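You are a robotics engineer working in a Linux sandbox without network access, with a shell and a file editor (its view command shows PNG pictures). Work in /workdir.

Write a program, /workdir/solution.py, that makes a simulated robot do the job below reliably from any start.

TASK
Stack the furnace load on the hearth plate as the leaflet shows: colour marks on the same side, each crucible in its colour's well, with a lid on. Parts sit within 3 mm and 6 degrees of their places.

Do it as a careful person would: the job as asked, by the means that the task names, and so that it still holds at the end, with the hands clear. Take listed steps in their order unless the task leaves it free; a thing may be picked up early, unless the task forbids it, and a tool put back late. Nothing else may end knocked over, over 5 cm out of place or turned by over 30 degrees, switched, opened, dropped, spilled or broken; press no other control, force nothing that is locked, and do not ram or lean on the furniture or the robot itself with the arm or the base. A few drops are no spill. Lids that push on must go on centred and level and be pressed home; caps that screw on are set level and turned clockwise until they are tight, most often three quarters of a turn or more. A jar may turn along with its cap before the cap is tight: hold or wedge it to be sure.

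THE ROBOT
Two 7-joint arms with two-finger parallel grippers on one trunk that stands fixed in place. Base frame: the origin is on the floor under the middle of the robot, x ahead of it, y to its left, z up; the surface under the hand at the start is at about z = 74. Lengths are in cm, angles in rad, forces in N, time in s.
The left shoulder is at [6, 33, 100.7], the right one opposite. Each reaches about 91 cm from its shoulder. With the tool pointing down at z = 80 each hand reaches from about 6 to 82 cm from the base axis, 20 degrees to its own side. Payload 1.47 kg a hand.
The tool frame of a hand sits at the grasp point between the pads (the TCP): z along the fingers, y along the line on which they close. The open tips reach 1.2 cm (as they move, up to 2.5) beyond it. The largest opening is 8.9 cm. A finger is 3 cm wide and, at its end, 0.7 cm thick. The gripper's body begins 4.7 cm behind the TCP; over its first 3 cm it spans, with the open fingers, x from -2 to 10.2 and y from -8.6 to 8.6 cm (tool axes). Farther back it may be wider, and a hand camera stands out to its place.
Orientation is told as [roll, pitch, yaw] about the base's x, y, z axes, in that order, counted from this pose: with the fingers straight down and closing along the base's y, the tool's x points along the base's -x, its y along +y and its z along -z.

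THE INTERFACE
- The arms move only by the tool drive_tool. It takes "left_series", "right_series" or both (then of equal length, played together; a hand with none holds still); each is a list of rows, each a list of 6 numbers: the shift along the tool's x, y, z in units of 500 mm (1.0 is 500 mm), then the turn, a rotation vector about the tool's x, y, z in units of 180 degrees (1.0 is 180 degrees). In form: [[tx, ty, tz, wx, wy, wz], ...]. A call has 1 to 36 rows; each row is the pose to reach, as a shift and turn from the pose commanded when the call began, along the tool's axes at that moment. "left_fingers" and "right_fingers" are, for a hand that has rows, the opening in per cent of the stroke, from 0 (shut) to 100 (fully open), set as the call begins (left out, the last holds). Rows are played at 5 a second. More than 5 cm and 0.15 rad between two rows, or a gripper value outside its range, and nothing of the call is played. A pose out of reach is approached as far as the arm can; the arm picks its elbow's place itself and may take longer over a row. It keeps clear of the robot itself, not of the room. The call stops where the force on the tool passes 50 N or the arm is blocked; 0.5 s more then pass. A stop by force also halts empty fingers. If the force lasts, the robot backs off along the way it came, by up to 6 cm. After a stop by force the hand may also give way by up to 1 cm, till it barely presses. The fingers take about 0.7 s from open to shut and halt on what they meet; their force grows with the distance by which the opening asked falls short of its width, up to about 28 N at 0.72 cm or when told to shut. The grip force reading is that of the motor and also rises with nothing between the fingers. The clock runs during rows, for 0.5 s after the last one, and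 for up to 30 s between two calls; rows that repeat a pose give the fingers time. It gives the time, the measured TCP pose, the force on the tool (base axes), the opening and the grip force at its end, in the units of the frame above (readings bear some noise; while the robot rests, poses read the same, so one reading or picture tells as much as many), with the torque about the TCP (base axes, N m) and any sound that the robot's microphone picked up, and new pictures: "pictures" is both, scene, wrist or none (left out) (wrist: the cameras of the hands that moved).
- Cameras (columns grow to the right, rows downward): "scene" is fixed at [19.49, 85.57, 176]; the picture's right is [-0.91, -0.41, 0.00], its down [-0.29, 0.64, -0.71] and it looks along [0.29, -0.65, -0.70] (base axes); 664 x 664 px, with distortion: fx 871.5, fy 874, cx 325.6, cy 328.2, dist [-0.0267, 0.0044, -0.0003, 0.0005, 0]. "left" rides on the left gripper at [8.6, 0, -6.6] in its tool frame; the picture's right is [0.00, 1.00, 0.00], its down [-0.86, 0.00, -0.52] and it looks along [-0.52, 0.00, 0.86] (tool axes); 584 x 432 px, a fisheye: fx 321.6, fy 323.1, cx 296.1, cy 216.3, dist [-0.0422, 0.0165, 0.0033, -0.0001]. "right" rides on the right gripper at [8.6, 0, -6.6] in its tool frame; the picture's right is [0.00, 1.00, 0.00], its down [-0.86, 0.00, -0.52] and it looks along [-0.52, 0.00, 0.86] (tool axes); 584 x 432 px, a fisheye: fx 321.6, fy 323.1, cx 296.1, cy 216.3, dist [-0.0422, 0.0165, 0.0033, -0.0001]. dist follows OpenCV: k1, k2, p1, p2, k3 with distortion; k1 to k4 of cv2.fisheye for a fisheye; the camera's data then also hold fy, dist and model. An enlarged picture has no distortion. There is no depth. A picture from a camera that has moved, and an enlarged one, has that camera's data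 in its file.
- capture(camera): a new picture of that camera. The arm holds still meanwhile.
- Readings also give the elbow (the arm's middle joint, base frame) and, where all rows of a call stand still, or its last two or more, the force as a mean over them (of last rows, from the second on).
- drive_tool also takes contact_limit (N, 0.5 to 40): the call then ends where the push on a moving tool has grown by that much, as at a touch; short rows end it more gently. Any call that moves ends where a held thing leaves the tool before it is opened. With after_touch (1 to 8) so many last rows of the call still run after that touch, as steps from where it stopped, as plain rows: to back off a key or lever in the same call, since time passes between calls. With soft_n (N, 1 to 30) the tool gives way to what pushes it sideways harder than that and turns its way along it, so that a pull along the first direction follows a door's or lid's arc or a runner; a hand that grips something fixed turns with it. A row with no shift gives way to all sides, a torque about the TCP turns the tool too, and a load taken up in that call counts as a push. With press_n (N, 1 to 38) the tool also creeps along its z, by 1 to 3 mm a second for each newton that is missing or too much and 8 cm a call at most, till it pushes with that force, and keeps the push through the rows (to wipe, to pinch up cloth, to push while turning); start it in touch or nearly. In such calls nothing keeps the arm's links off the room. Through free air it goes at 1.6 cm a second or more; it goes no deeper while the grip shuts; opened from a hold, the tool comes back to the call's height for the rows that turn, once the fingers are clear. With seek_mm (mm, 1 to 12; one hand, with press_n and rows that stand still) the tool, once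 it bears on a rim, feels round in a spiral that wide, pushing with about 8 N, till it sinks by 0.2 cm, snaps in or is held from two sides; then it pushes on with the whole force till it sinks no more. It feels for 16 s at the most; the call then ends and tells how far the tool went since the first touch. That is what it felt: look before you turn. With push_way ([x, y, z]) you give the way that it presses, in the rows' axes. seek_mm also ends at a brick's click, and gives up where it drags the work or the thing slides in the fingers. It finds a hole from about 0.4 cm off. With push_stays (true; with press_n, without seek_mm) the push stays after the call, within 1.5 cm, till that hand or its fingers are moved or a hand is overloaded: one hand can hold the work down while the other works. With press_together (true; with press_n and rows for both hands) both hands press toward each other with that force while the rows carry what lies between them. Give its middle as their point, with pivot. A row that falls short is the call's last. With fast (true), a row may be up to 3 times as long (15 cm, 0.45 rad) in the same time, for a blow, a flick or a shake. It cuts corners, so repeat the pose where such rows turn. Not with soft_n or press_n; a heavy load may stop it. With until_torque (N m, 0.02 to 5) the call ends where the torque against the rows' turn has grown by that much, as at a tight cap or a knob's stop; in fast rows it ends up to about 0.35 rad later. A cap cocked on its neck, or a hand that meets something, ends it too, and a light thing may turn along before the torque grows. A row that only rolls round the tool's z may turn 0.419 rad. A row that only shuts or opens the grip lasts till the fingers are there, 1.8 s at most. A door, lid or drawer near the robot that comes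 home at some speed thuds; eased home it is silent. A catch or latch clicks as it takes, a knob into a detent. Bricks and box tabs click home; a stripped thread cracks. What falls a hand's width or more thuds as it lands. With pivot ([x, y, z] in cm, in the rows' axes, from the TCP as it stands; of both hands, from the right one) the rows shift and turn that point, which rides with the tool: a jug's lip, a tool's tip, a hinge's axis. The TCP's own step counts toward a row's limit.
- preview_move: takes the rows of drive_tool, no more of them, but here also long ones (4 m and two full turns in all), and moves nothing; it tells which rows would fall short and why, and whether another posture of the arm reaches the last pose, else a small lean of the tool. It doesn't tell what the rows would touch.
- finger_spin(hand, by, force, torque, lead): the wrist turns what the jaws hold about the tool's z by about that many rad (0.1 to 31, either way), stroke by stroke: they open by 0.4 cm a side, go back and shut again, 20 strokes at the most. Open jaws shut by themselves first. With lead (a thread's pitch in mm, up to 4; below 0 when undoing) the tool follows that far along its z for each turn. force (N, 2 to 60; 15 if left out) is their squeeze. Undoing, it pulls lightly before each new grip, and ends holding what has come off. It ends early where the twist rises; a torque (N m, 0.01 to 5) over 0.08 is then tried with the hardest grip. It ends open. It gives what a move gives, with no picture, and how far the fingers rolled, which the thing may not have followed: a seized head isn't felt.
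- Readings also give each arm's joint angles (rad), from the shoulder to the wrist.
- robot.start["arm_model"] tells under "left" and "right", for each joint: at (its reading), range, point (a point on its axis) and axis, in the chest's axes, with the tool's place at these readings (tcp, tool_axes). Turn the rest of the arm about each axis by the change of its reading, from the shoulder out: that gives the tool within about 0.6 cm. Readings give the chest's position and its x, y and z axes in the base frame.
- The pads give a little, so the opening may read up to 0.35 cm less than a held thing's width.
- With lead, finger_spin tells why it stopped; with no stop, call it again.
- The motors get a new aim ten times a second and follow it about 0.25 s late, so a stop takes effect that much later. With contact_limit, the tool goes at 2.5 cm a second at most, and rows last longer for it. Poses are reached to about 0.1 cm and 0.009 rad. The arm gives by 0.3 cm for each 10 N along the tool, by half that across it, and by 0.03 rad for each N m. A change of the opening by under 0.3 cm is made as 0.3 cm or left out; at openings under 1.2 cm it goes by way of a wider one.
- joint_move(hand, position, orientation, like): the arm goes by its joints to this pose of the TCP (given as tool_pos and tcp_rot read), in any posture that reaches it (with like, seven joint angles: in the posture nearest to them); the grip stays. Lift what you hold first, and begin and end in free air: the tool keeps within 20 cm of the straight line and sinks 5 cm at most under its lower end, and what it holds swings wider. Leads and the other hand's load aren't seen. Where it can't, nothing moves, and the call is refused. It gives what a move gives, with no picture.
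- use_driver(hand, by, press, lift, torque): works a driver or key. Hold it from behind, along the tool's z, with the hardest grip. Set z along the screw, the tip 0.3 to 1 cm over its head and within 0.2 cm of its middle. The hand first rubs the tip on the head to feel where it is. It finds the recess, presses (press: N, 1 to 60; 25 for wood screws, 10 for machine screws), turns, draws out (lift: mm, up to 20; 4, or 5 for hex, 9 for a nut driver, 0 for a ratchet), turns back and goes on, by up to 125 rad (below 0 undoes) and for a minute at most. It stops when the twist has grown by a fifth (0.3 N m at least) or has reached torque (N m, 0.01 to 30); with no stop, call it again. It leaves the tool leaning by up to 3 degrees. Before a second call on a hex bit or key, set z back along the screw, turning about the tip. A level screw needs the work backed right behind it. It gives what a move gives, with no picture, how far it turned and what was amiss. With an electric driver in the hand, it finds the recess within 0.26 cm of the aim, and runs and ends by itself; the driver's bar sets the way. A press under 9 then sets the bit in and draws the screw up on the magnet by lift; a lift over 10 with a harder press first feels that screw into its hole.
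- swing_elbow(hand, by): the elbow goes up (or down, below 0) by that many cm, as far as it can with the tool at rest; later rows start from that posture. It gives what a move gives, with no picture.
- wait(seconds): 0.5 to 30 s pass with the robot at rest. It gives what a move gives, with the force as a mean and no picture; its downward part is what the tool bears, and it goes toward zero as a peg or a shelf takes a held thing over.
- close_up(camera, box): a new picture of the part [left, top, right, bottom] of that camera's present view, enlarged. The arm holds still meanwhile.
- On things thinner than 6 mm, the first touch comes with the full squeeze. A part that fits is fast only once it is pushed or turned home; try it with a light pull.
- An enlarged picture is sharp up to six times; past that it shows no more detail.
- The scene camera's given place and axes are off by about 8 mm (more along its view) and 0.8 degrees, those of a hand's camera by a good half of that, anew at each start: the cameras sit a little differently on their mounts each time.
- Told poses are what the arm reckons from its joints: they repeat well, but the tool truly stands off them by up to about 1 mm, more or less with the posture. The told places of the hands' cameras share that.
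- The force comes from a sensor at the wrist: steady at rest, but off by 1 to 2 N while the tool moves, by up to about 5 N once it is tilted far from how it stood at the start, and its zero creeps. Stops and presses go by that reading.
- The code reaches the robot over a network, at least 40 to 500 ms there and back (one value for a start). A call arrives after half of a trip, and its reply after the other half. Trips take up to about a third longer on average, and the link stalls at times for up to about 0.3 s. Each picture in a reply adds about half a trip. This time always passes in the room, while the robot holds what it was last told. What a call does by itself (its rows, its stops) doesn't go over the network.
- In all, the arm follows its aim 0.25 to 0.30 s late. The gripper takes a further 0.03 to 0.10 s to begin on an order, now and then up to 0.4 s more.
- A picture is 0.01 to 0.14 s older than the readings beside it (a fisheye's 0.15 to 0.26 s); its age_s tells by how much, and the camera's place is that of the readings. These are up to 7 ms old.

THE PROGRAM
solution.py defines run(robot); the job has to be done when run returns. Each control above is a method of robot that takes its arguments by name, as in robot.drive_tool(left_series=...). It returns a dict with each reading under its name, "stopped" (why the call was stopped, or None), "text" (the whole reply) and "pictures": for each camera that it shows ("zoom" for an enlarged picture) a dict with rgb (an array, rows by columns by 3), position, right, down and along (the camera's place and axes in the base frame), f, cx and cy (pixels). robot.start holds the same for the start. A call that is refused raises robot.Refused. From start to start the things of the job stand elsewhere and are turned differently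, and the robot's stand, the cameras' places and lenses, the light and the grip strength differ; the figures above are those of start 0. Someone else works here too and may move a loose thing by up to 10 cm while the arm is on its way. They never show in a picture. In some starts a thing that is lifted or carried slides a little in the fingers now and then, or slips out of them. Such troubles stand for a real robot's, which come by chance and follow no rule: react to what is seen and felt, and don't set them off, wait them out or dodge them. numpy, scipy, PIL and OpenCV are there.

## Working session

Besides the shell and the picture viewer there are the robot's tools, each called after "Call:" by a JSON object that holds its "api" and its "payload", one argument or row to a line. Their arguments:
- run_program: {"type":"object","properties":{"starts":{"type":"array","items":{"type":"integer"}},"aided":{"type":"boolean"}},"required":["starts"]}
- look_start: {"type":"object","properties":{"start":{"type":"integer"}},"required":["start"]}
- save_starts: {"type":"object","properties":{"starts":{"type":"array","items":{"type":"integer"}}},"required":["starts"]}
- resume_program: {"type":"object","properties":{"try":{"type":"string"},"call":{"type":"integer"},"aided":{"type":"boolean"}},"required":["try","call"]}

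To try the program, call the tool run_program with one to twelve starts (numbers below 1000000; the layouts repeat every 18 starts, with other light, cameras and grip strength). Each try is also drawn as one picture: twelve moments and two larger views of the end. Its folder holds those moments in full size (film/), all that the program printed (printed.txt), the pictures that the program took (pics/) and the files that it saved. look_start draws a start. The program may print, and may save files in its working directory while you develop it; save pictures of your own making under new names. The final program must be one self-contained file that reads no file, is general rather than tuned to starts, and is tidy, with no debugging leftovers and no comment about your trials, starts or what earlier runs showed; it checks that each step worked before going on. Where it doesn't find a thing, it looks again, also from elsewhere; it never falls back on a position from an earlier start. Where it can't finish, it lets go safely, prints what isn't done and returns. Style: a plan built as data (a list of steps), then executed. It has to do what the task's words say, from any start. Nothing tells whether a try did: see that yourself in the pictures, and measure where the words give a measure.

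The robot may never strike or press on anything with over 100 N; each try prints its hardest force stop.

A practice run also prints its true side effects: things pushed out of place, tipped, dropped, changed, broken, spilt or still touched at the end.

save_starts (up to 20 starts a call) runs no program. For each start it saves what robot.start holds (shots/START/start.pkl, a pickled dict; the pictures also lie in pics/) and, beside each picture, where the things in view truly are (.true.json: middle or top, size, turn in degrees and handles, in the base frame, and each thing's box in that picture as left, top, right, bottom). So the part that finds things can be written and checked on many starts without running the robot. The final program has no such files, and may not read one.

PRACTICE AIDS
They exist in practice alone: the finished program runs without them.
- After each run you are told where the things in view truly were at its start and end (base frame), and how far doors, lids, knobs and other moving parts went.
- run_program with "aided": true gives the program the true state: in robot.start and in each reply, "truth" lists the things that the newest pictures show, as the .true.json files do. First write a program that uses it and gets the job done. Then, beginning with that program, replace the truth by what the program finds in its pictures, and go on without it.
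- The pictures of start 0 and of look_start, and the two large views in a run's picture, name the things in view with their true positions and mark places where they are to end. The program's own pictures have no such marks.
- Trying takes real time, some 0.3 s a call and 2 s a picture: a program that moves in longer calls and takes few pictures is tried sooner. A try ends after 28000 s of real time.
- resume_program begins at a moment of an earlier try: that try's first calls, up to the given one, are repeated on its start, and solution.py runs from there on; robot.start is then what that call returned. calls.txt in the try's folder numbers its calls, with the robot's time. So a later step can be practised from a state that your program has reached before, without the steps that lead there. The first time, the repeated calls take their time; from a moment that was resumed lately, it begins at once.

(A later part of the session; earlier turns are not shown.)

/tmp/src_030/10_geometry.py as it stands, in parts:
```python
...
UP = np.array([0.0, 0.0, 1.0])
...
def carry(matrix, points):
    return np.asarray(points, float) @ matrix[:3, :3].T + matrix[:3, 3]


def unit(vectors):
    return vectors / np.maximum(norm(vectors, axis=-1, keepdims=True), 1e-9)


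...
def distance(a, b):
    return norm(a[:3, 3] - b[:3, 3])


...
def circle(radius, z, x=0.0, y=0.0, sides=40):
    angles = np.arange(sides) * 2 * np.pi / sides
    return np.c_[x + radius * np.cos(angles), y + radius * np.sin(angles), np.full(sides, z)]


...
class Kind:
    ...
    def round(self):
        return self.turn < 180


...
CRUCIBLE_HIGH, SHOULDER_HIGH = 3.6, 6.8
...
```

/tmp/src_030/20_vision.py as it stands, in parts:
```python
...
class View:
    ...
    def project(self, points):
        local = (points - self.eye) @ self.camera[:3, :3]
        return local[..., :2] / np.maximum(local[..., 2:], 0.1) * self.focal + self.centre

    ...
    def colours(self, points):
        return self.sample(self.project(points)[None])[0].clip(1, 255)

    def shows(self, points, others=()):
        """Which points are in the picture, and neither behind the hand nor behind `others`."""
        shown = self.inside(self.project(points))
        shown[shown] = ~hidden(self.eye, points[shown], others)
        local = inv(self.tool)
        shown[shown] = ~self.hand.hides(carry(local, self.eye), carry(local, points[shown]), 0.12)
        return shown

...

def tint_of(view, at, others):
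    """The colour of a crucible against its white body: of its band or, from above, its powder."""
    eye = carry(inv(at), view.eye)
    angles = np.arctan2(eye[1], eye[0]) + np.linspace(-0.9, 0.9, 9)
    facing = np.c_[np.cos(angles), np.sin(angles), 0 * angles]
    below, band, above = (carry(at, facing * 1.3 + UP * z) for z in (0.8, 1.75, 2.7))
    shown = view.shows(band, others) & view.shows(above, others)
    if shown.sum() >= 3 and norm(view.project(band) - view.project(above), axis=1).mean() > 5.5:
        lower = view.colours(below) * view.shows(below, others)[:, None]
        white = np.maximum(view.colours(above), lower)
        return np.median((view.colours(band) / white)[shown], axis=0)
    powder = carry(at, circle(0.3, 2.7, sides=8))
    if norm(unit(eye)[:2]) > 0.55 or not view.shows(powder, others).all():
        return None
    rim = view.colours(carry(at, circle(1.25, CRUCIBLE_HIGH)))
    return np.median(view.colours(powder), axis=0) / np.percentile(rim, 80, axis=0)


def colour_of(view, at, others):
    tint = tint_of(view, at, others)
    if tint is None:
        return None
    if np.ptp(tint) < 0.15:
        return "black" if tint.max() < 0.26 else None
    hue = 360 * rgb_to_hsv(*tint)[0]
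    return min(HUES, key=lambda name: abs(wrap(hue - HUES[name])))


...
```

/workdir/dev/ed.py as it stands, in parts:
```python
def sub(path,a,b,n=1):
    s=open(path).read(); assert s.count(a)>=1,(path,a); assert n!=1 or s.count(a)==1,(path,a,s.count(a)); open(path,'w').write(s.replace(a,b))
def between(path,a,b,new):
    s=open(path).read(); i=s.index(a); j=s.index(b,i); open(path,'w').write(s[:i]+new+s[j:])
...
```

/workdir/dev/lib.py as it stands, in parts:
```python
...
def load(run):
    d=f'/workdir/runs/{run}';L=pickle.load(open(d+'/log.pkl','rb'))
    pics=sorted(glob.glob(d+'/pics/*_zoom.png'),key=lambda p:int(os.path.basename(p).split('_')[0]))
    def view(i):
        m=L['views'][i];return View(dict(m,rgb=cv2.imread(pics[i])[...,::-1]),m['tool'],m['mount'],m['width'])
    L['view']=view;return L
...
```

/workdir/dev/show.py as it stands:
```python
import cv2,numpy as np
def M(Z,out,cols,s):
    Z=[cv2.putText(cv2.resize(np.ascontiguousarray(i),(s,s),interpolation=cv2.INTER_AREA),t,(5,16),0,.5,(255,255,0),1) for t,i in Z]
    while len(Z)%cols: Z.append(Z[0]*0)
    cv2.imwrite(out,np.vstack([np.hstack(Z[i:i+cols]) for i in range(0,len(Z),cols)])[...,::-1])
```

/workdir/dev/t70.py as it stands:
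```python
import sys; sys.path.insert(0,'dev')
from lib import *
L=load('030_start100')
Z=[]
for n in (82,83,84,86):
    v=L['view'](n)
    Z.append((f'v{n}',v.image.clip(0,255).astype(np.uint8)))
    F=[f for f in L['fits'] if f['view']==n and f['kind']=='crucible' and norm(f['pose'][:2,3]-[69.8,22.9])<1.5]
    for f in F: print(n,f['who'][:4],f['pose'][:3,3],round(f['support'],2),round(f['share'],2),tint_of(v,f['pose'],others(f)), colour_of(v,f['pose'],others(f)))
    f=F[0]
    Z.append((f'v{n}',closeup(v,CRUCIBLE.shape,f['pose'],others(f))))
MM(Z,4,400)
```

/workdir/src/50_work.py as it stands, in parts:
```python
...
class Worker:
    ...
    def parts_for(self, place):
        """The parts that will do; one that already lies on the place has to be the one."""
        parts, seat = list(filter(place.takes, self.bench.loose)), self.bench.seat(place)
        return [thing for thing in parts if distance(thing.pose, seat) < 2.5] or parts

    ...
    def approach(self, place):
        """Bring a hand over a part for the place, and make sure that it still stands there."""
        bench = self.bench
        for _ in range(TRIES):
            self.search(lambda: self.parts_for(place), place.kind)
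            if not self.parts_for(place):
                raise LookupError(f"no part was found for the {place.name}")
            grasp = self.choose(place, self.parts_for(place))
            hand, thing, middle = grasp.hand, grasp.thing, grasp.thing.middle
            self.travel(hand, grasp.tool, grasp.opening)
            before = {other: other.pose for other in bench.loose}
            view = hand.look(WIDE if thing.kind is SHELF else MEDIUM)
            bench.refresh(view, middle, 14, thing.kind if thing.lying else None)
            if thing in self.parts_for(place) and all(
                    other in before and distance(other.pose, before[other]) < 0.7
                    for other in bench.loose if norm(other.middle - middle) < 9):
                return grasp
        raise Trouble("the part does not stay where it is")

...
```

```bash
cd /workdir; python3 dev/t72.py | cut -c1-190 | tail -19; cat > dev/t73.py <<'E'
import sys; sys.path.insert(0,'dev')
from lib import *
R=pickle.load(open('/tmp/tints.pkl','rb'))
T=np.array([[np.ptp(r[9]),r[9].max(),r[7]] for r in R if r[9] is not None and r[7]<.55 and r[9].max()<.6 and np.ptp(r[9])<.15])
print(len(T),np.percentile(T,[0,50,90,99,100],axis=0))
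for r in R:
    if r[9] is not None and r[7]<.55 and .1<np.ptp(r[9])<.22: print(r[0],r[2],r[3][:3,3].round(1),round(r[4],2),round(r[6],1),round(r[7],2),r[8],r[9])
E
python3 dev/t73.py | head -50
```

```text
5.5 7 19 [0.116 0.211 0.245]
7 9 32 [0.061 0.105 0.208]
9 12 32 [0.047 0.06  0.07 ]
12 99 34 [0.048 0.06  0.066]
sat
red 8 102 [0.174 0.287 0.426 0.531] [-4. -2.  0.  3.  3.]
red 9 104 [0.405 0.408 0.427 0.479] [-1. -1. -0.  1.  1.]
orange 8 191 [0.459 0.544 0.642 0.802] [-5. -4. -0.  1.  2.]
orange 9 211 [0.64  0.667 0.696 0.765] [-2. -2. -0.  2.  2.]
yellow 8 37 [0.496 0.617 0.713 0.787] [-1. -1.  0.  2.  2.]
yellow 9 65 [0.605 0.633 0.657 0.76 ] [-4. -3. -0.  1.  2.]
green 8 91 [0.166 0.173 0.219 0.296] [-19. -16.  -1.   4.   4.]
green 9 107 [0.214 0.221 0.229 0.241] [-8. -8. -1.  2.  4.]
blue 8 64 [0.392 0.43  0.47  0.572] [-1. -1.  1.  5.  7.]
blue 9 90 [0.268 0.436 0.452 0.479] [-11.  -1.  -0.   1.   1.]
purple 8 107 [0.222 0.271 0.315 0.44 ] [-5. -4. -2.  5.  6.]
purple 9 122 [0.302 0.323 0.332 0.354] [-1. -0.  4. 11. 15.]
pink 8 184 [0.232 0.278 0.31  0.365] [-9. -8. -7. -2. 12.]
pink 9 312 [0.27  0.283 0.293 0.328] [-3. -2.  1.  7. 10.]
254 [[0.002 0.063 0.051]
 [0.012 0.108 0.303]
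 [0.035 0.165 0.428]
 [0.039 0.171 0.527]
 [0.042 0.218 0.546]]
028_start9 41 [64.8  7.9 74.5] 0.94 9.5 0.42 [0.144 0.439 0.185] [0.125 0.345 0.155]
030_start119 34 [77.4 25.9 74.6] 0.96 6.0 0.33 [0.142 0.379 0.135] [0.12  0.334 0.15 ]
```

```bash
cd /workdir; python3 - <<'E'
import sys; sys.path.insert(0,'dev')
from ed import *
between(V,'def tint_of(','def colour_of(','''def tint_of(view, at, others):
    """The colour of a crucible against its white body: from above of its powder, else its band."""
    eye = carry(inv(at), view.eye)
    powder = carry(at, circle(0.3, 2.7, sides=8))
    if norm(unit(eye)[:2]) < 0.55 and view.shows(powder, others).all():
        rim = view.colours(carry(at, circle(1.25, CRUCIBLE_HIGH)))
        return np.median(view.colours(powder), axis=0) / np.percentile(rim, 80, axis=0)
    angles = np.arctan2(eye[1], eye[0]) + np.linspace(-0.9, 0.9, 9)
    facing = np.c_[np.cos(angles), np.sin(angles), 0 * angles]
    below, band, above = (carry(at, facing * 1.3 + UP * z) for z in (0.8, 1.75, 2.7))
    shown = view.shows(band, others) & view.shows(above, others)
    if shown.sum() < 3 or norm(view.project(band) - view.project(above), axis=1).mean() < 5:
        return None
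    white = np.maximum(view.colours(above), view.colours(below) * view.shows(below, others)[:, None])
    return np.median((view.colours(band) / white)[shown], axis=0)


''')
sub(V,'tint.max() < 0.26','tint.max() < 0.3')
sub(W,'''            if thing in self.parts_for(place) and all(
                    other in before and distance(other.pose, before[other]) < 0.7
                    for other in bench.loose if norm(other.middle - middle) < 9):
                return grasp
''','''            if thing not in self.parts_for(place):
                self.shunned.append(grasp.tool)
            elif all(other in before and distance(other.pose, before[other]) < 0.7
                     for other in bench.loose if norm(other.middle - middle) < 9):
                return grasp
''')
E
cat dev/ed.py; sed -n '/^def tint_of/,/^def hue_of/p' src/20_vision.py; ./build.sh; cat src/30_hand.py
```

```text
def sub(path,a,b,n=1):
    s=open(path).read(); assert s.count(a)>=1,(path,a); assert n!=1 or s.count(a)==1,(path,a,s.count(a)); open(path,'w').write(s.replace(a,b))
def between(path,a,b,new):
    s=open(path).read(); i=s.index(a); j=s.index(b,i); open(path,'w').write(s[:i]+new+s[j:])
G,V,H,B,W=['/workdir/src/'+n for n in('10_geometry.py','20_vision.py','30_hand.py','40_bench.py','50_work.py')]
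def tint_of(view, at, others):
    """The colour of a crucible against its white body: from above of its powder, else its band."""
    eye = carry(inv(at), view.eye)
    powder = carry(at, circle(0.3, 2.7, sides=8))
    if norm(unit(eye)[:2]) < 0.55 and view.shows(powder, others).all():
        rim = view.colours(carry(at, circle(1.25, CRUCIBLE_HIGH)))
        return np.median(view.colours(powder), axis=0) / np.percentile(rim, 80, axis=0)
    angles = np.arctan2(eye[1], eye[0]) + np.linspace(-0.9, 0.9, 9)
    facing = np.c_[np.cos(angles), np.sin(angles), 0 * angles]
    below, band, above = (carry(at, facing * 1.3 + UP * z) for z in (0.8, 1.75, 2.7))
    shown = view.shows(band, others) & view.shows(above, others)
    if shown.sum() < 3 or norm(view.project(band) - view.project(above), axis=1).mean() < 5:
        return None
    white = np.maximum(view.colours(above), view.colours(below) * view.shows(below, others)[:, None])
    return np.median((view.colours(band) / white)[shown], axis=0)


def colour_of(view, at, others):
    tint = tint_of(view, at, others)
    if tint is None:
        return None
    if np.ptp(tint) < 0.15:
        return "black" if tint.max() < 0.3 else None
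    hue = 360 * rgb_to_hsv(*tint)[0]
    return min(HUES, key=lambda name: abs(wrap(hue - HUES[name])))


def hue_of(view, at, points, others):


# ---------------------------------------------------------------- the hands

MOUNT = rigid((8.63, 0, -6.62), [[0, -0.8559, -0.5172], [1, 0, 0], [0, -0.5172, 0.8559]])
WIDE, MEDIUM, NEAR = [72, 30, 520, 362], [120, 30, 472, 370], [166, 130, 426, 390]
FULL_OPENING = 8.9
TOUCH = 4   # N
WRIST_BACK, WRIST_OFFSET, WRIST_RADIUS, ARM_LENGTH = 24.7, 7.6, 6, 64.87
FOLDED = 36     # with more reach than this to spare, the arm comes too near the body
HALF_BALL = np.vstack([circle(np.sin(a), -np.cos(a), sides=16) for a in (0, 0.4, 0.8, 1.3)])


def angles_of(tool):
    return Rotation.from_matrix((tool @ FLIP)[:3, :3]).as_euler("ZYX", degrees=True)


def aimed(target, yaw, lean, away):
    """The pose of the tool from which its camera looks at `target`."""
    camera = tool_pose((0, 0, 0), yaw, lean) @ MOUNT
    return tool_pose(target - camera[:3, 3] - away * camera[:3, 2], yaw, lean)


def forearm_end(tool):
    """Points on the underside of the forearm's end, which hangs below a leaning tool."""
    axis = tool[:3, 2]
    middle = tool[:3, 3] - WRIST_BACK * axis - WRIST_OFFSET * unit(UP - axis * axis[2])
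    return middle + WRIST_RADIUS * HALF_BALL


def sighting(view, near, reach):
    """The view, the plate's pose in its camera's frame and some points in sight; or None."""
    fits = []
    for x, y in product((0, -reach, reach), repeat=2):
        start = near @ pose((x, y, 0))
        fits.append(fit(view, PLATE.shape, start, (1, 1, 1, 2, 2, 3), reach=reach))
        if fits[-1].support > 0.9:
            break
    found = best_of(fits)
    if found.support < 0.7:
        return None
    points = view.outline(PLATE.shape, found.pose)[0]
    points = carry(inv(found.pose), points[view.shows(points)])
    return view, inv(view.camera) @ found.pose, points[::len(points) // 8]


class Hand:
    def __init__(self, robot, name, side):
        self.robot, self.name, self.side = robot, name, side
        model = robot.start["arm_model"][name]
        self.shoulder = np.add(robot.start["chest position"], model["point"][0])
        self.shoulder_sense = np.sign(model["axis"][0][2])
        self.wrist_sense = -np.sign(np.dot(model["axis"][6], model["tool_axes"][2]))
        self.mount = MOUNT
        self.load = None    # the thing between the fingers
        self.grip = None    # its pose in the tool frame
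        self.taken = None   # that pose as it was taken
        self.span = 0       # the opening at which it was taken
        self.read(robot.start)
        self.aim = self.tool    # the pose last commanded, which the tool misses by a little

    def read(self, reply):
        self.orientation = list(reply[f"{self.name}_tcp_rot"])
        turn = Rotation.from_euler("xyz", self.orientation).as_matrix()
        self.tool = rigid(reply[f"{self.name}_tool_pos"], turn * [-1, 1, -1])
        self.width = reply[f"{self.name}_gripper_width"]
        self.joints = np.degrees(reply[f"{self.name}_joint angles"])
        if self.load:
            self.load.pose = self.tool @ self.grip

    def stretch(self, tool):
        """From the shoulder to the wrist."""
        return tool[:3, 3] - WRIST_BACK * tool[:3, 2] - self.shoulder

    def spare(self, tool):
        """How much reach the arm has left at this pose."""
        stretch = self.stretch(tool)
        along_tool = stretch @ tool[:3, 2]
        across = norm(stretch - along_tool * tool[:3, 2])
        return ARM_LENGTH - np.hypot(along_tool, across - WRIST_OFFSET)

    def eased(self, tool, least):
        """The pose, shifted if it leaves less reach than that or folds the arm too far."""
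        spare, outward = self.spare(tool), unit(self.stretch(tool) * [1, 1, 0])
        return shifted(tool, (spare - np.clip(spare, least, FOLDED + 2)) * outward)

    def bearing(self, tool):
        x, y, _ = tool[:3, 3] - self.shoulder
        return np.degrees(np.arctan2(y, x))

    def twist(self, tool):
        """About how far the last joint is from its middle at this pose."""
        return wrap(angles_of(tool)[0] - self.bearing(tool))

    def lifted(self, tool, level):
        """The pose, or one above it at which the hand and its load stay above that level."""
        low = carry(tool, gripper(round(self.width, 1)).corners)[:, 2].min()
        if self.load:
            low = min(low, Thing(self.load.kind, tool @ self.grip).heights.min())
        return raised(tool, max(level - low, 0))

    def route(self, stops, stride):
        """Poses through the stops that keep the last joint and the reach within their limits."""
        poses, start = [], self.aim
        wrist = self.wrist_sense * self.joints[6]
        twist = wrist + wrap(self.twist(start) - wrist)
        for end in stops:
            angles, shift = angles_of(start), end[:3, 3] - start[:3, 3]
            turn = angles_of(end) - angles
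            turn[0] = self.bearing(end) + self.twist(end) - self.bearing(start) - twist
            count = int(max(norm(shift) / stride, abs(turn).sum() / 7.5)) + 1
            spare = np.clip(min(self.spare(start), self.spare(end)), 0.3, 1)
            for share in np.arange(1, count + 1) / count:
                tool = pose(start[:3, 3] + share * shift, *(angles + share * turn)) @ FLIP
                poses.append(self.eased(tool, spare))
            start, twist = end, self.twist(end)
        return poses + poses[-1:]

    def drive(self, poses, opening=None, **options):
        """Play the poses in one call; tell why it was stopped, if it was."""
        steps = [inv(self.aim) @ tool for tool in poses]
        options[f"{self.name}_series"] = [
            [*step[:3, 3] / 50, *Rotation.from_matrix(step[:3, :3]).as_rotvec() / np.pi]
            for step in steps]
        if opening is not None:
            options[f"{self.name}_fingers"] = min(100 * opening / FULL_OPENING, 100)
        reply = self.robot.drive_tool(**options)
        self.read(reply)
        miss = inv(poses[-1]) @ self.tool
        turn = Rotation.from_matrix(miss[:3, :3]).as_rotvec()
        trust = 0.25 if norm(miss[:3, 3]) < 0.2 and norm(turn) < 0.014 else 1
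        believed = rigid(trust * miss[:3, 3], Rotation.from_rotvec(trust * turn).as_matrix())
        self.aim = poses[-1] @ believed
        if self.load and self.width < self.span - 0.45:
            self.load = None
            raise Dropped("the part slipped out of the fingers")
        return reply["stopped"]

    def move(self, tool, level=0, opening=None):
        """Go through free air, all the way above that level."""
        poses = [self.lifted(at, level) for at in self.route([tool], 3.0 if self.load else 4.0)]
        for part in np.array_split(poses, len(poses) // 22 + 1):
            if stopped := self.drive(part, opening):
                raise Trouble(f"the {self.name} arm was stopped: {stopped}")
        if distance(self.tool, poses[-1]) > 1.5 or angle_between(self.tool, poses[-1]) > 4:
            raise FellShort(f"the {self.name} arm fell short")

    def feel(self, *stops, stride=0.5):
        """Go slowly, and stop at a touch. Tell whether there was one."""
        way = sum(map(distance, (self.aim, *stops), stops))
        return bool(self.drive(self.route(stops, max(stride, way / 28)), contact_limit=TOUCH))

    @property
    def cramped(self):
        """Whether the shoulder has wound round or the wrist has flipped, towards their stops."""
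        winding = self.shoulder_sense * self.joints[0] - self.bearing(self.tool)
        return abs(winding) > 75 or self.joints[5] < 0

    def unwind(self):
        """Bring the elbow up over the line from the shoulder to the tool."""
        like = np.radians([self.shoulder_sense * self.bearing(self.tool), 15, 0, 100, 0, 80, 0])
        self.read(self.robot.joint_move(hand=self.name, position=self.tool[:3, 3].tolist(),
                                        orientation=self.orientation, like=like.tolist()))
        self.aim = self.tool

    def set_fingers(self, opening):
        self.drive([self.aim] * 3, opening)

    def take(self, thing):
        """The fingers have shut on the thing, which centres it and turns it square to them."""
        grip = inv(self.tool) @ thing.pose
        if not thing.kind.round:
            across = max([*grip[:3, :3].T, *-grip[:3, :3].T], key=lambda axis: axis[1])
            grip = rigid(0, Rotation.align_vectors([(0, 1, 0)], [across])[0].as_matrix()) @ grip
        grip[1, 3] -= carry(grip, thing.kind.shape.middle)[1]
        self.load, self.grip, self.taken, self.span = thing, grip, grip, self.width

    def look(self, box):
        picture = self.robot.close_up(camera=self.name, box=box)["pictures"]["zoom"]
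        return View(picture, self.tool, self.mount, self.width)

    def calibrate(self, views, plate):
        """Find how the camera sits on the hand, from pictures of the plate taken all round it."""
        def unpack(values):
            turn = Rotation.from_rotvec(values[3:6], degrees=True).as_matrix()
            return MOUNT @ rigid(values[:3], turn), pose(values[6:9], values[9])

        def misfit(values):
            mount, at = unpack(values)
            seen = [carry(inv(view.tool @ mount) @ at, points) - carry(local, points)
                    for view, local, points in sightings]
            return np.r_[np.concatenate(seen).ravel(), 0.02 * values[:6]]

        values = np.r_[np.zeros(6), plate.pose[:3, 3], yaw_of(plate.pose)]
        for reach, needed in ((1.2, 2), (0.8, 3), (0.5, len(views) - 1)):
            for view in views:
                view.use(self.mount)
            sightings = [seen for view in views if (seen := sighting(view, plate.pose, reach))]
            if len(sightings) < needed:
                raise Trouble("the plate was not seen from all sides")
            result = least_squares(misfit, values, loss="soft_l1", f_scale=0.05)
            values = result.x
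            self.mount, plate.pose = unpack(values)
        if result.fun.std() > 0.15:
            raise Trouble("the pictures of the plate do not agree")
```

```bash
cd /workdir; python3 - <<'E'
import sys; sys.path.insert(0,'dev')
from ed import *
sub(V,'''.mean() < 5:
        return None
    white = np.maximum(view.colours(above), view.colours(below) * view.shows(below, others)[:, None])
''','''.mean() < 5.5:
        return None
    lower = view.colours(below) * view.shows(below, others)[:, None]
    white = np.maximum(view.colours(above), lower)
''')
E
cat build.sh; ./build.sh; rm -rf /tmp/src_031; cp -r src /tmp/src_031; python3 dev/t70.py | head -8
```

```text
#!/bin/bash
cd /workdir; cat src/[0-9]*.py > solution.py
[ "$1" = final ] || cat dev/hook.py $1 >> solution.py
python -c "import solution"
python dev/lint.py $([ "$1" = final ] && echo all)
82 ['measure', 'recognise', 'refresh', 'approach'] [69.75  22.932 74.584] 0.9 1.0 [0.093 0.083 0.089] black
82 ['measure', 'recognise', 'refresh', 'approach'] [69.701 22.941 74.446] 0.87 1.0 [0.095 0.084 0.09 ] black
82 ['measure', 'recognise', 'discover', 'refresh'] [69.753 22.93  74.594] 0.92 1.0 [0.093 0.083 0.089] black
82 ['measure', 'recognise', 'discover', 'refresh'] [69.702 22.94  74.455] 0.87 1.0 [0.094 0.084 0.09 ] black
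83 ['measure', 'recognise', 'discover', 'refresh'] [69.828 22.891 74.655] 0.78 1.0 [0.165 0.141 0.129] black
83 ['measure', 'recognise', 'discover', 'refresh'] [69.874 22.885 74.255] 0.78 1.0 [0.162 0.14  0.128] black
83 ['measure', 'recognise', 'discover', 'refresh'] [69.791 22.851 74.604] 0.77 1.0 [0.166 0.142 0.129] black
83 ['measure', 'recognise', 'discover', 'refresh'] [69.793 22.85  74.748] 0.76 1.0 [0.166 0.142 0.129] black
```

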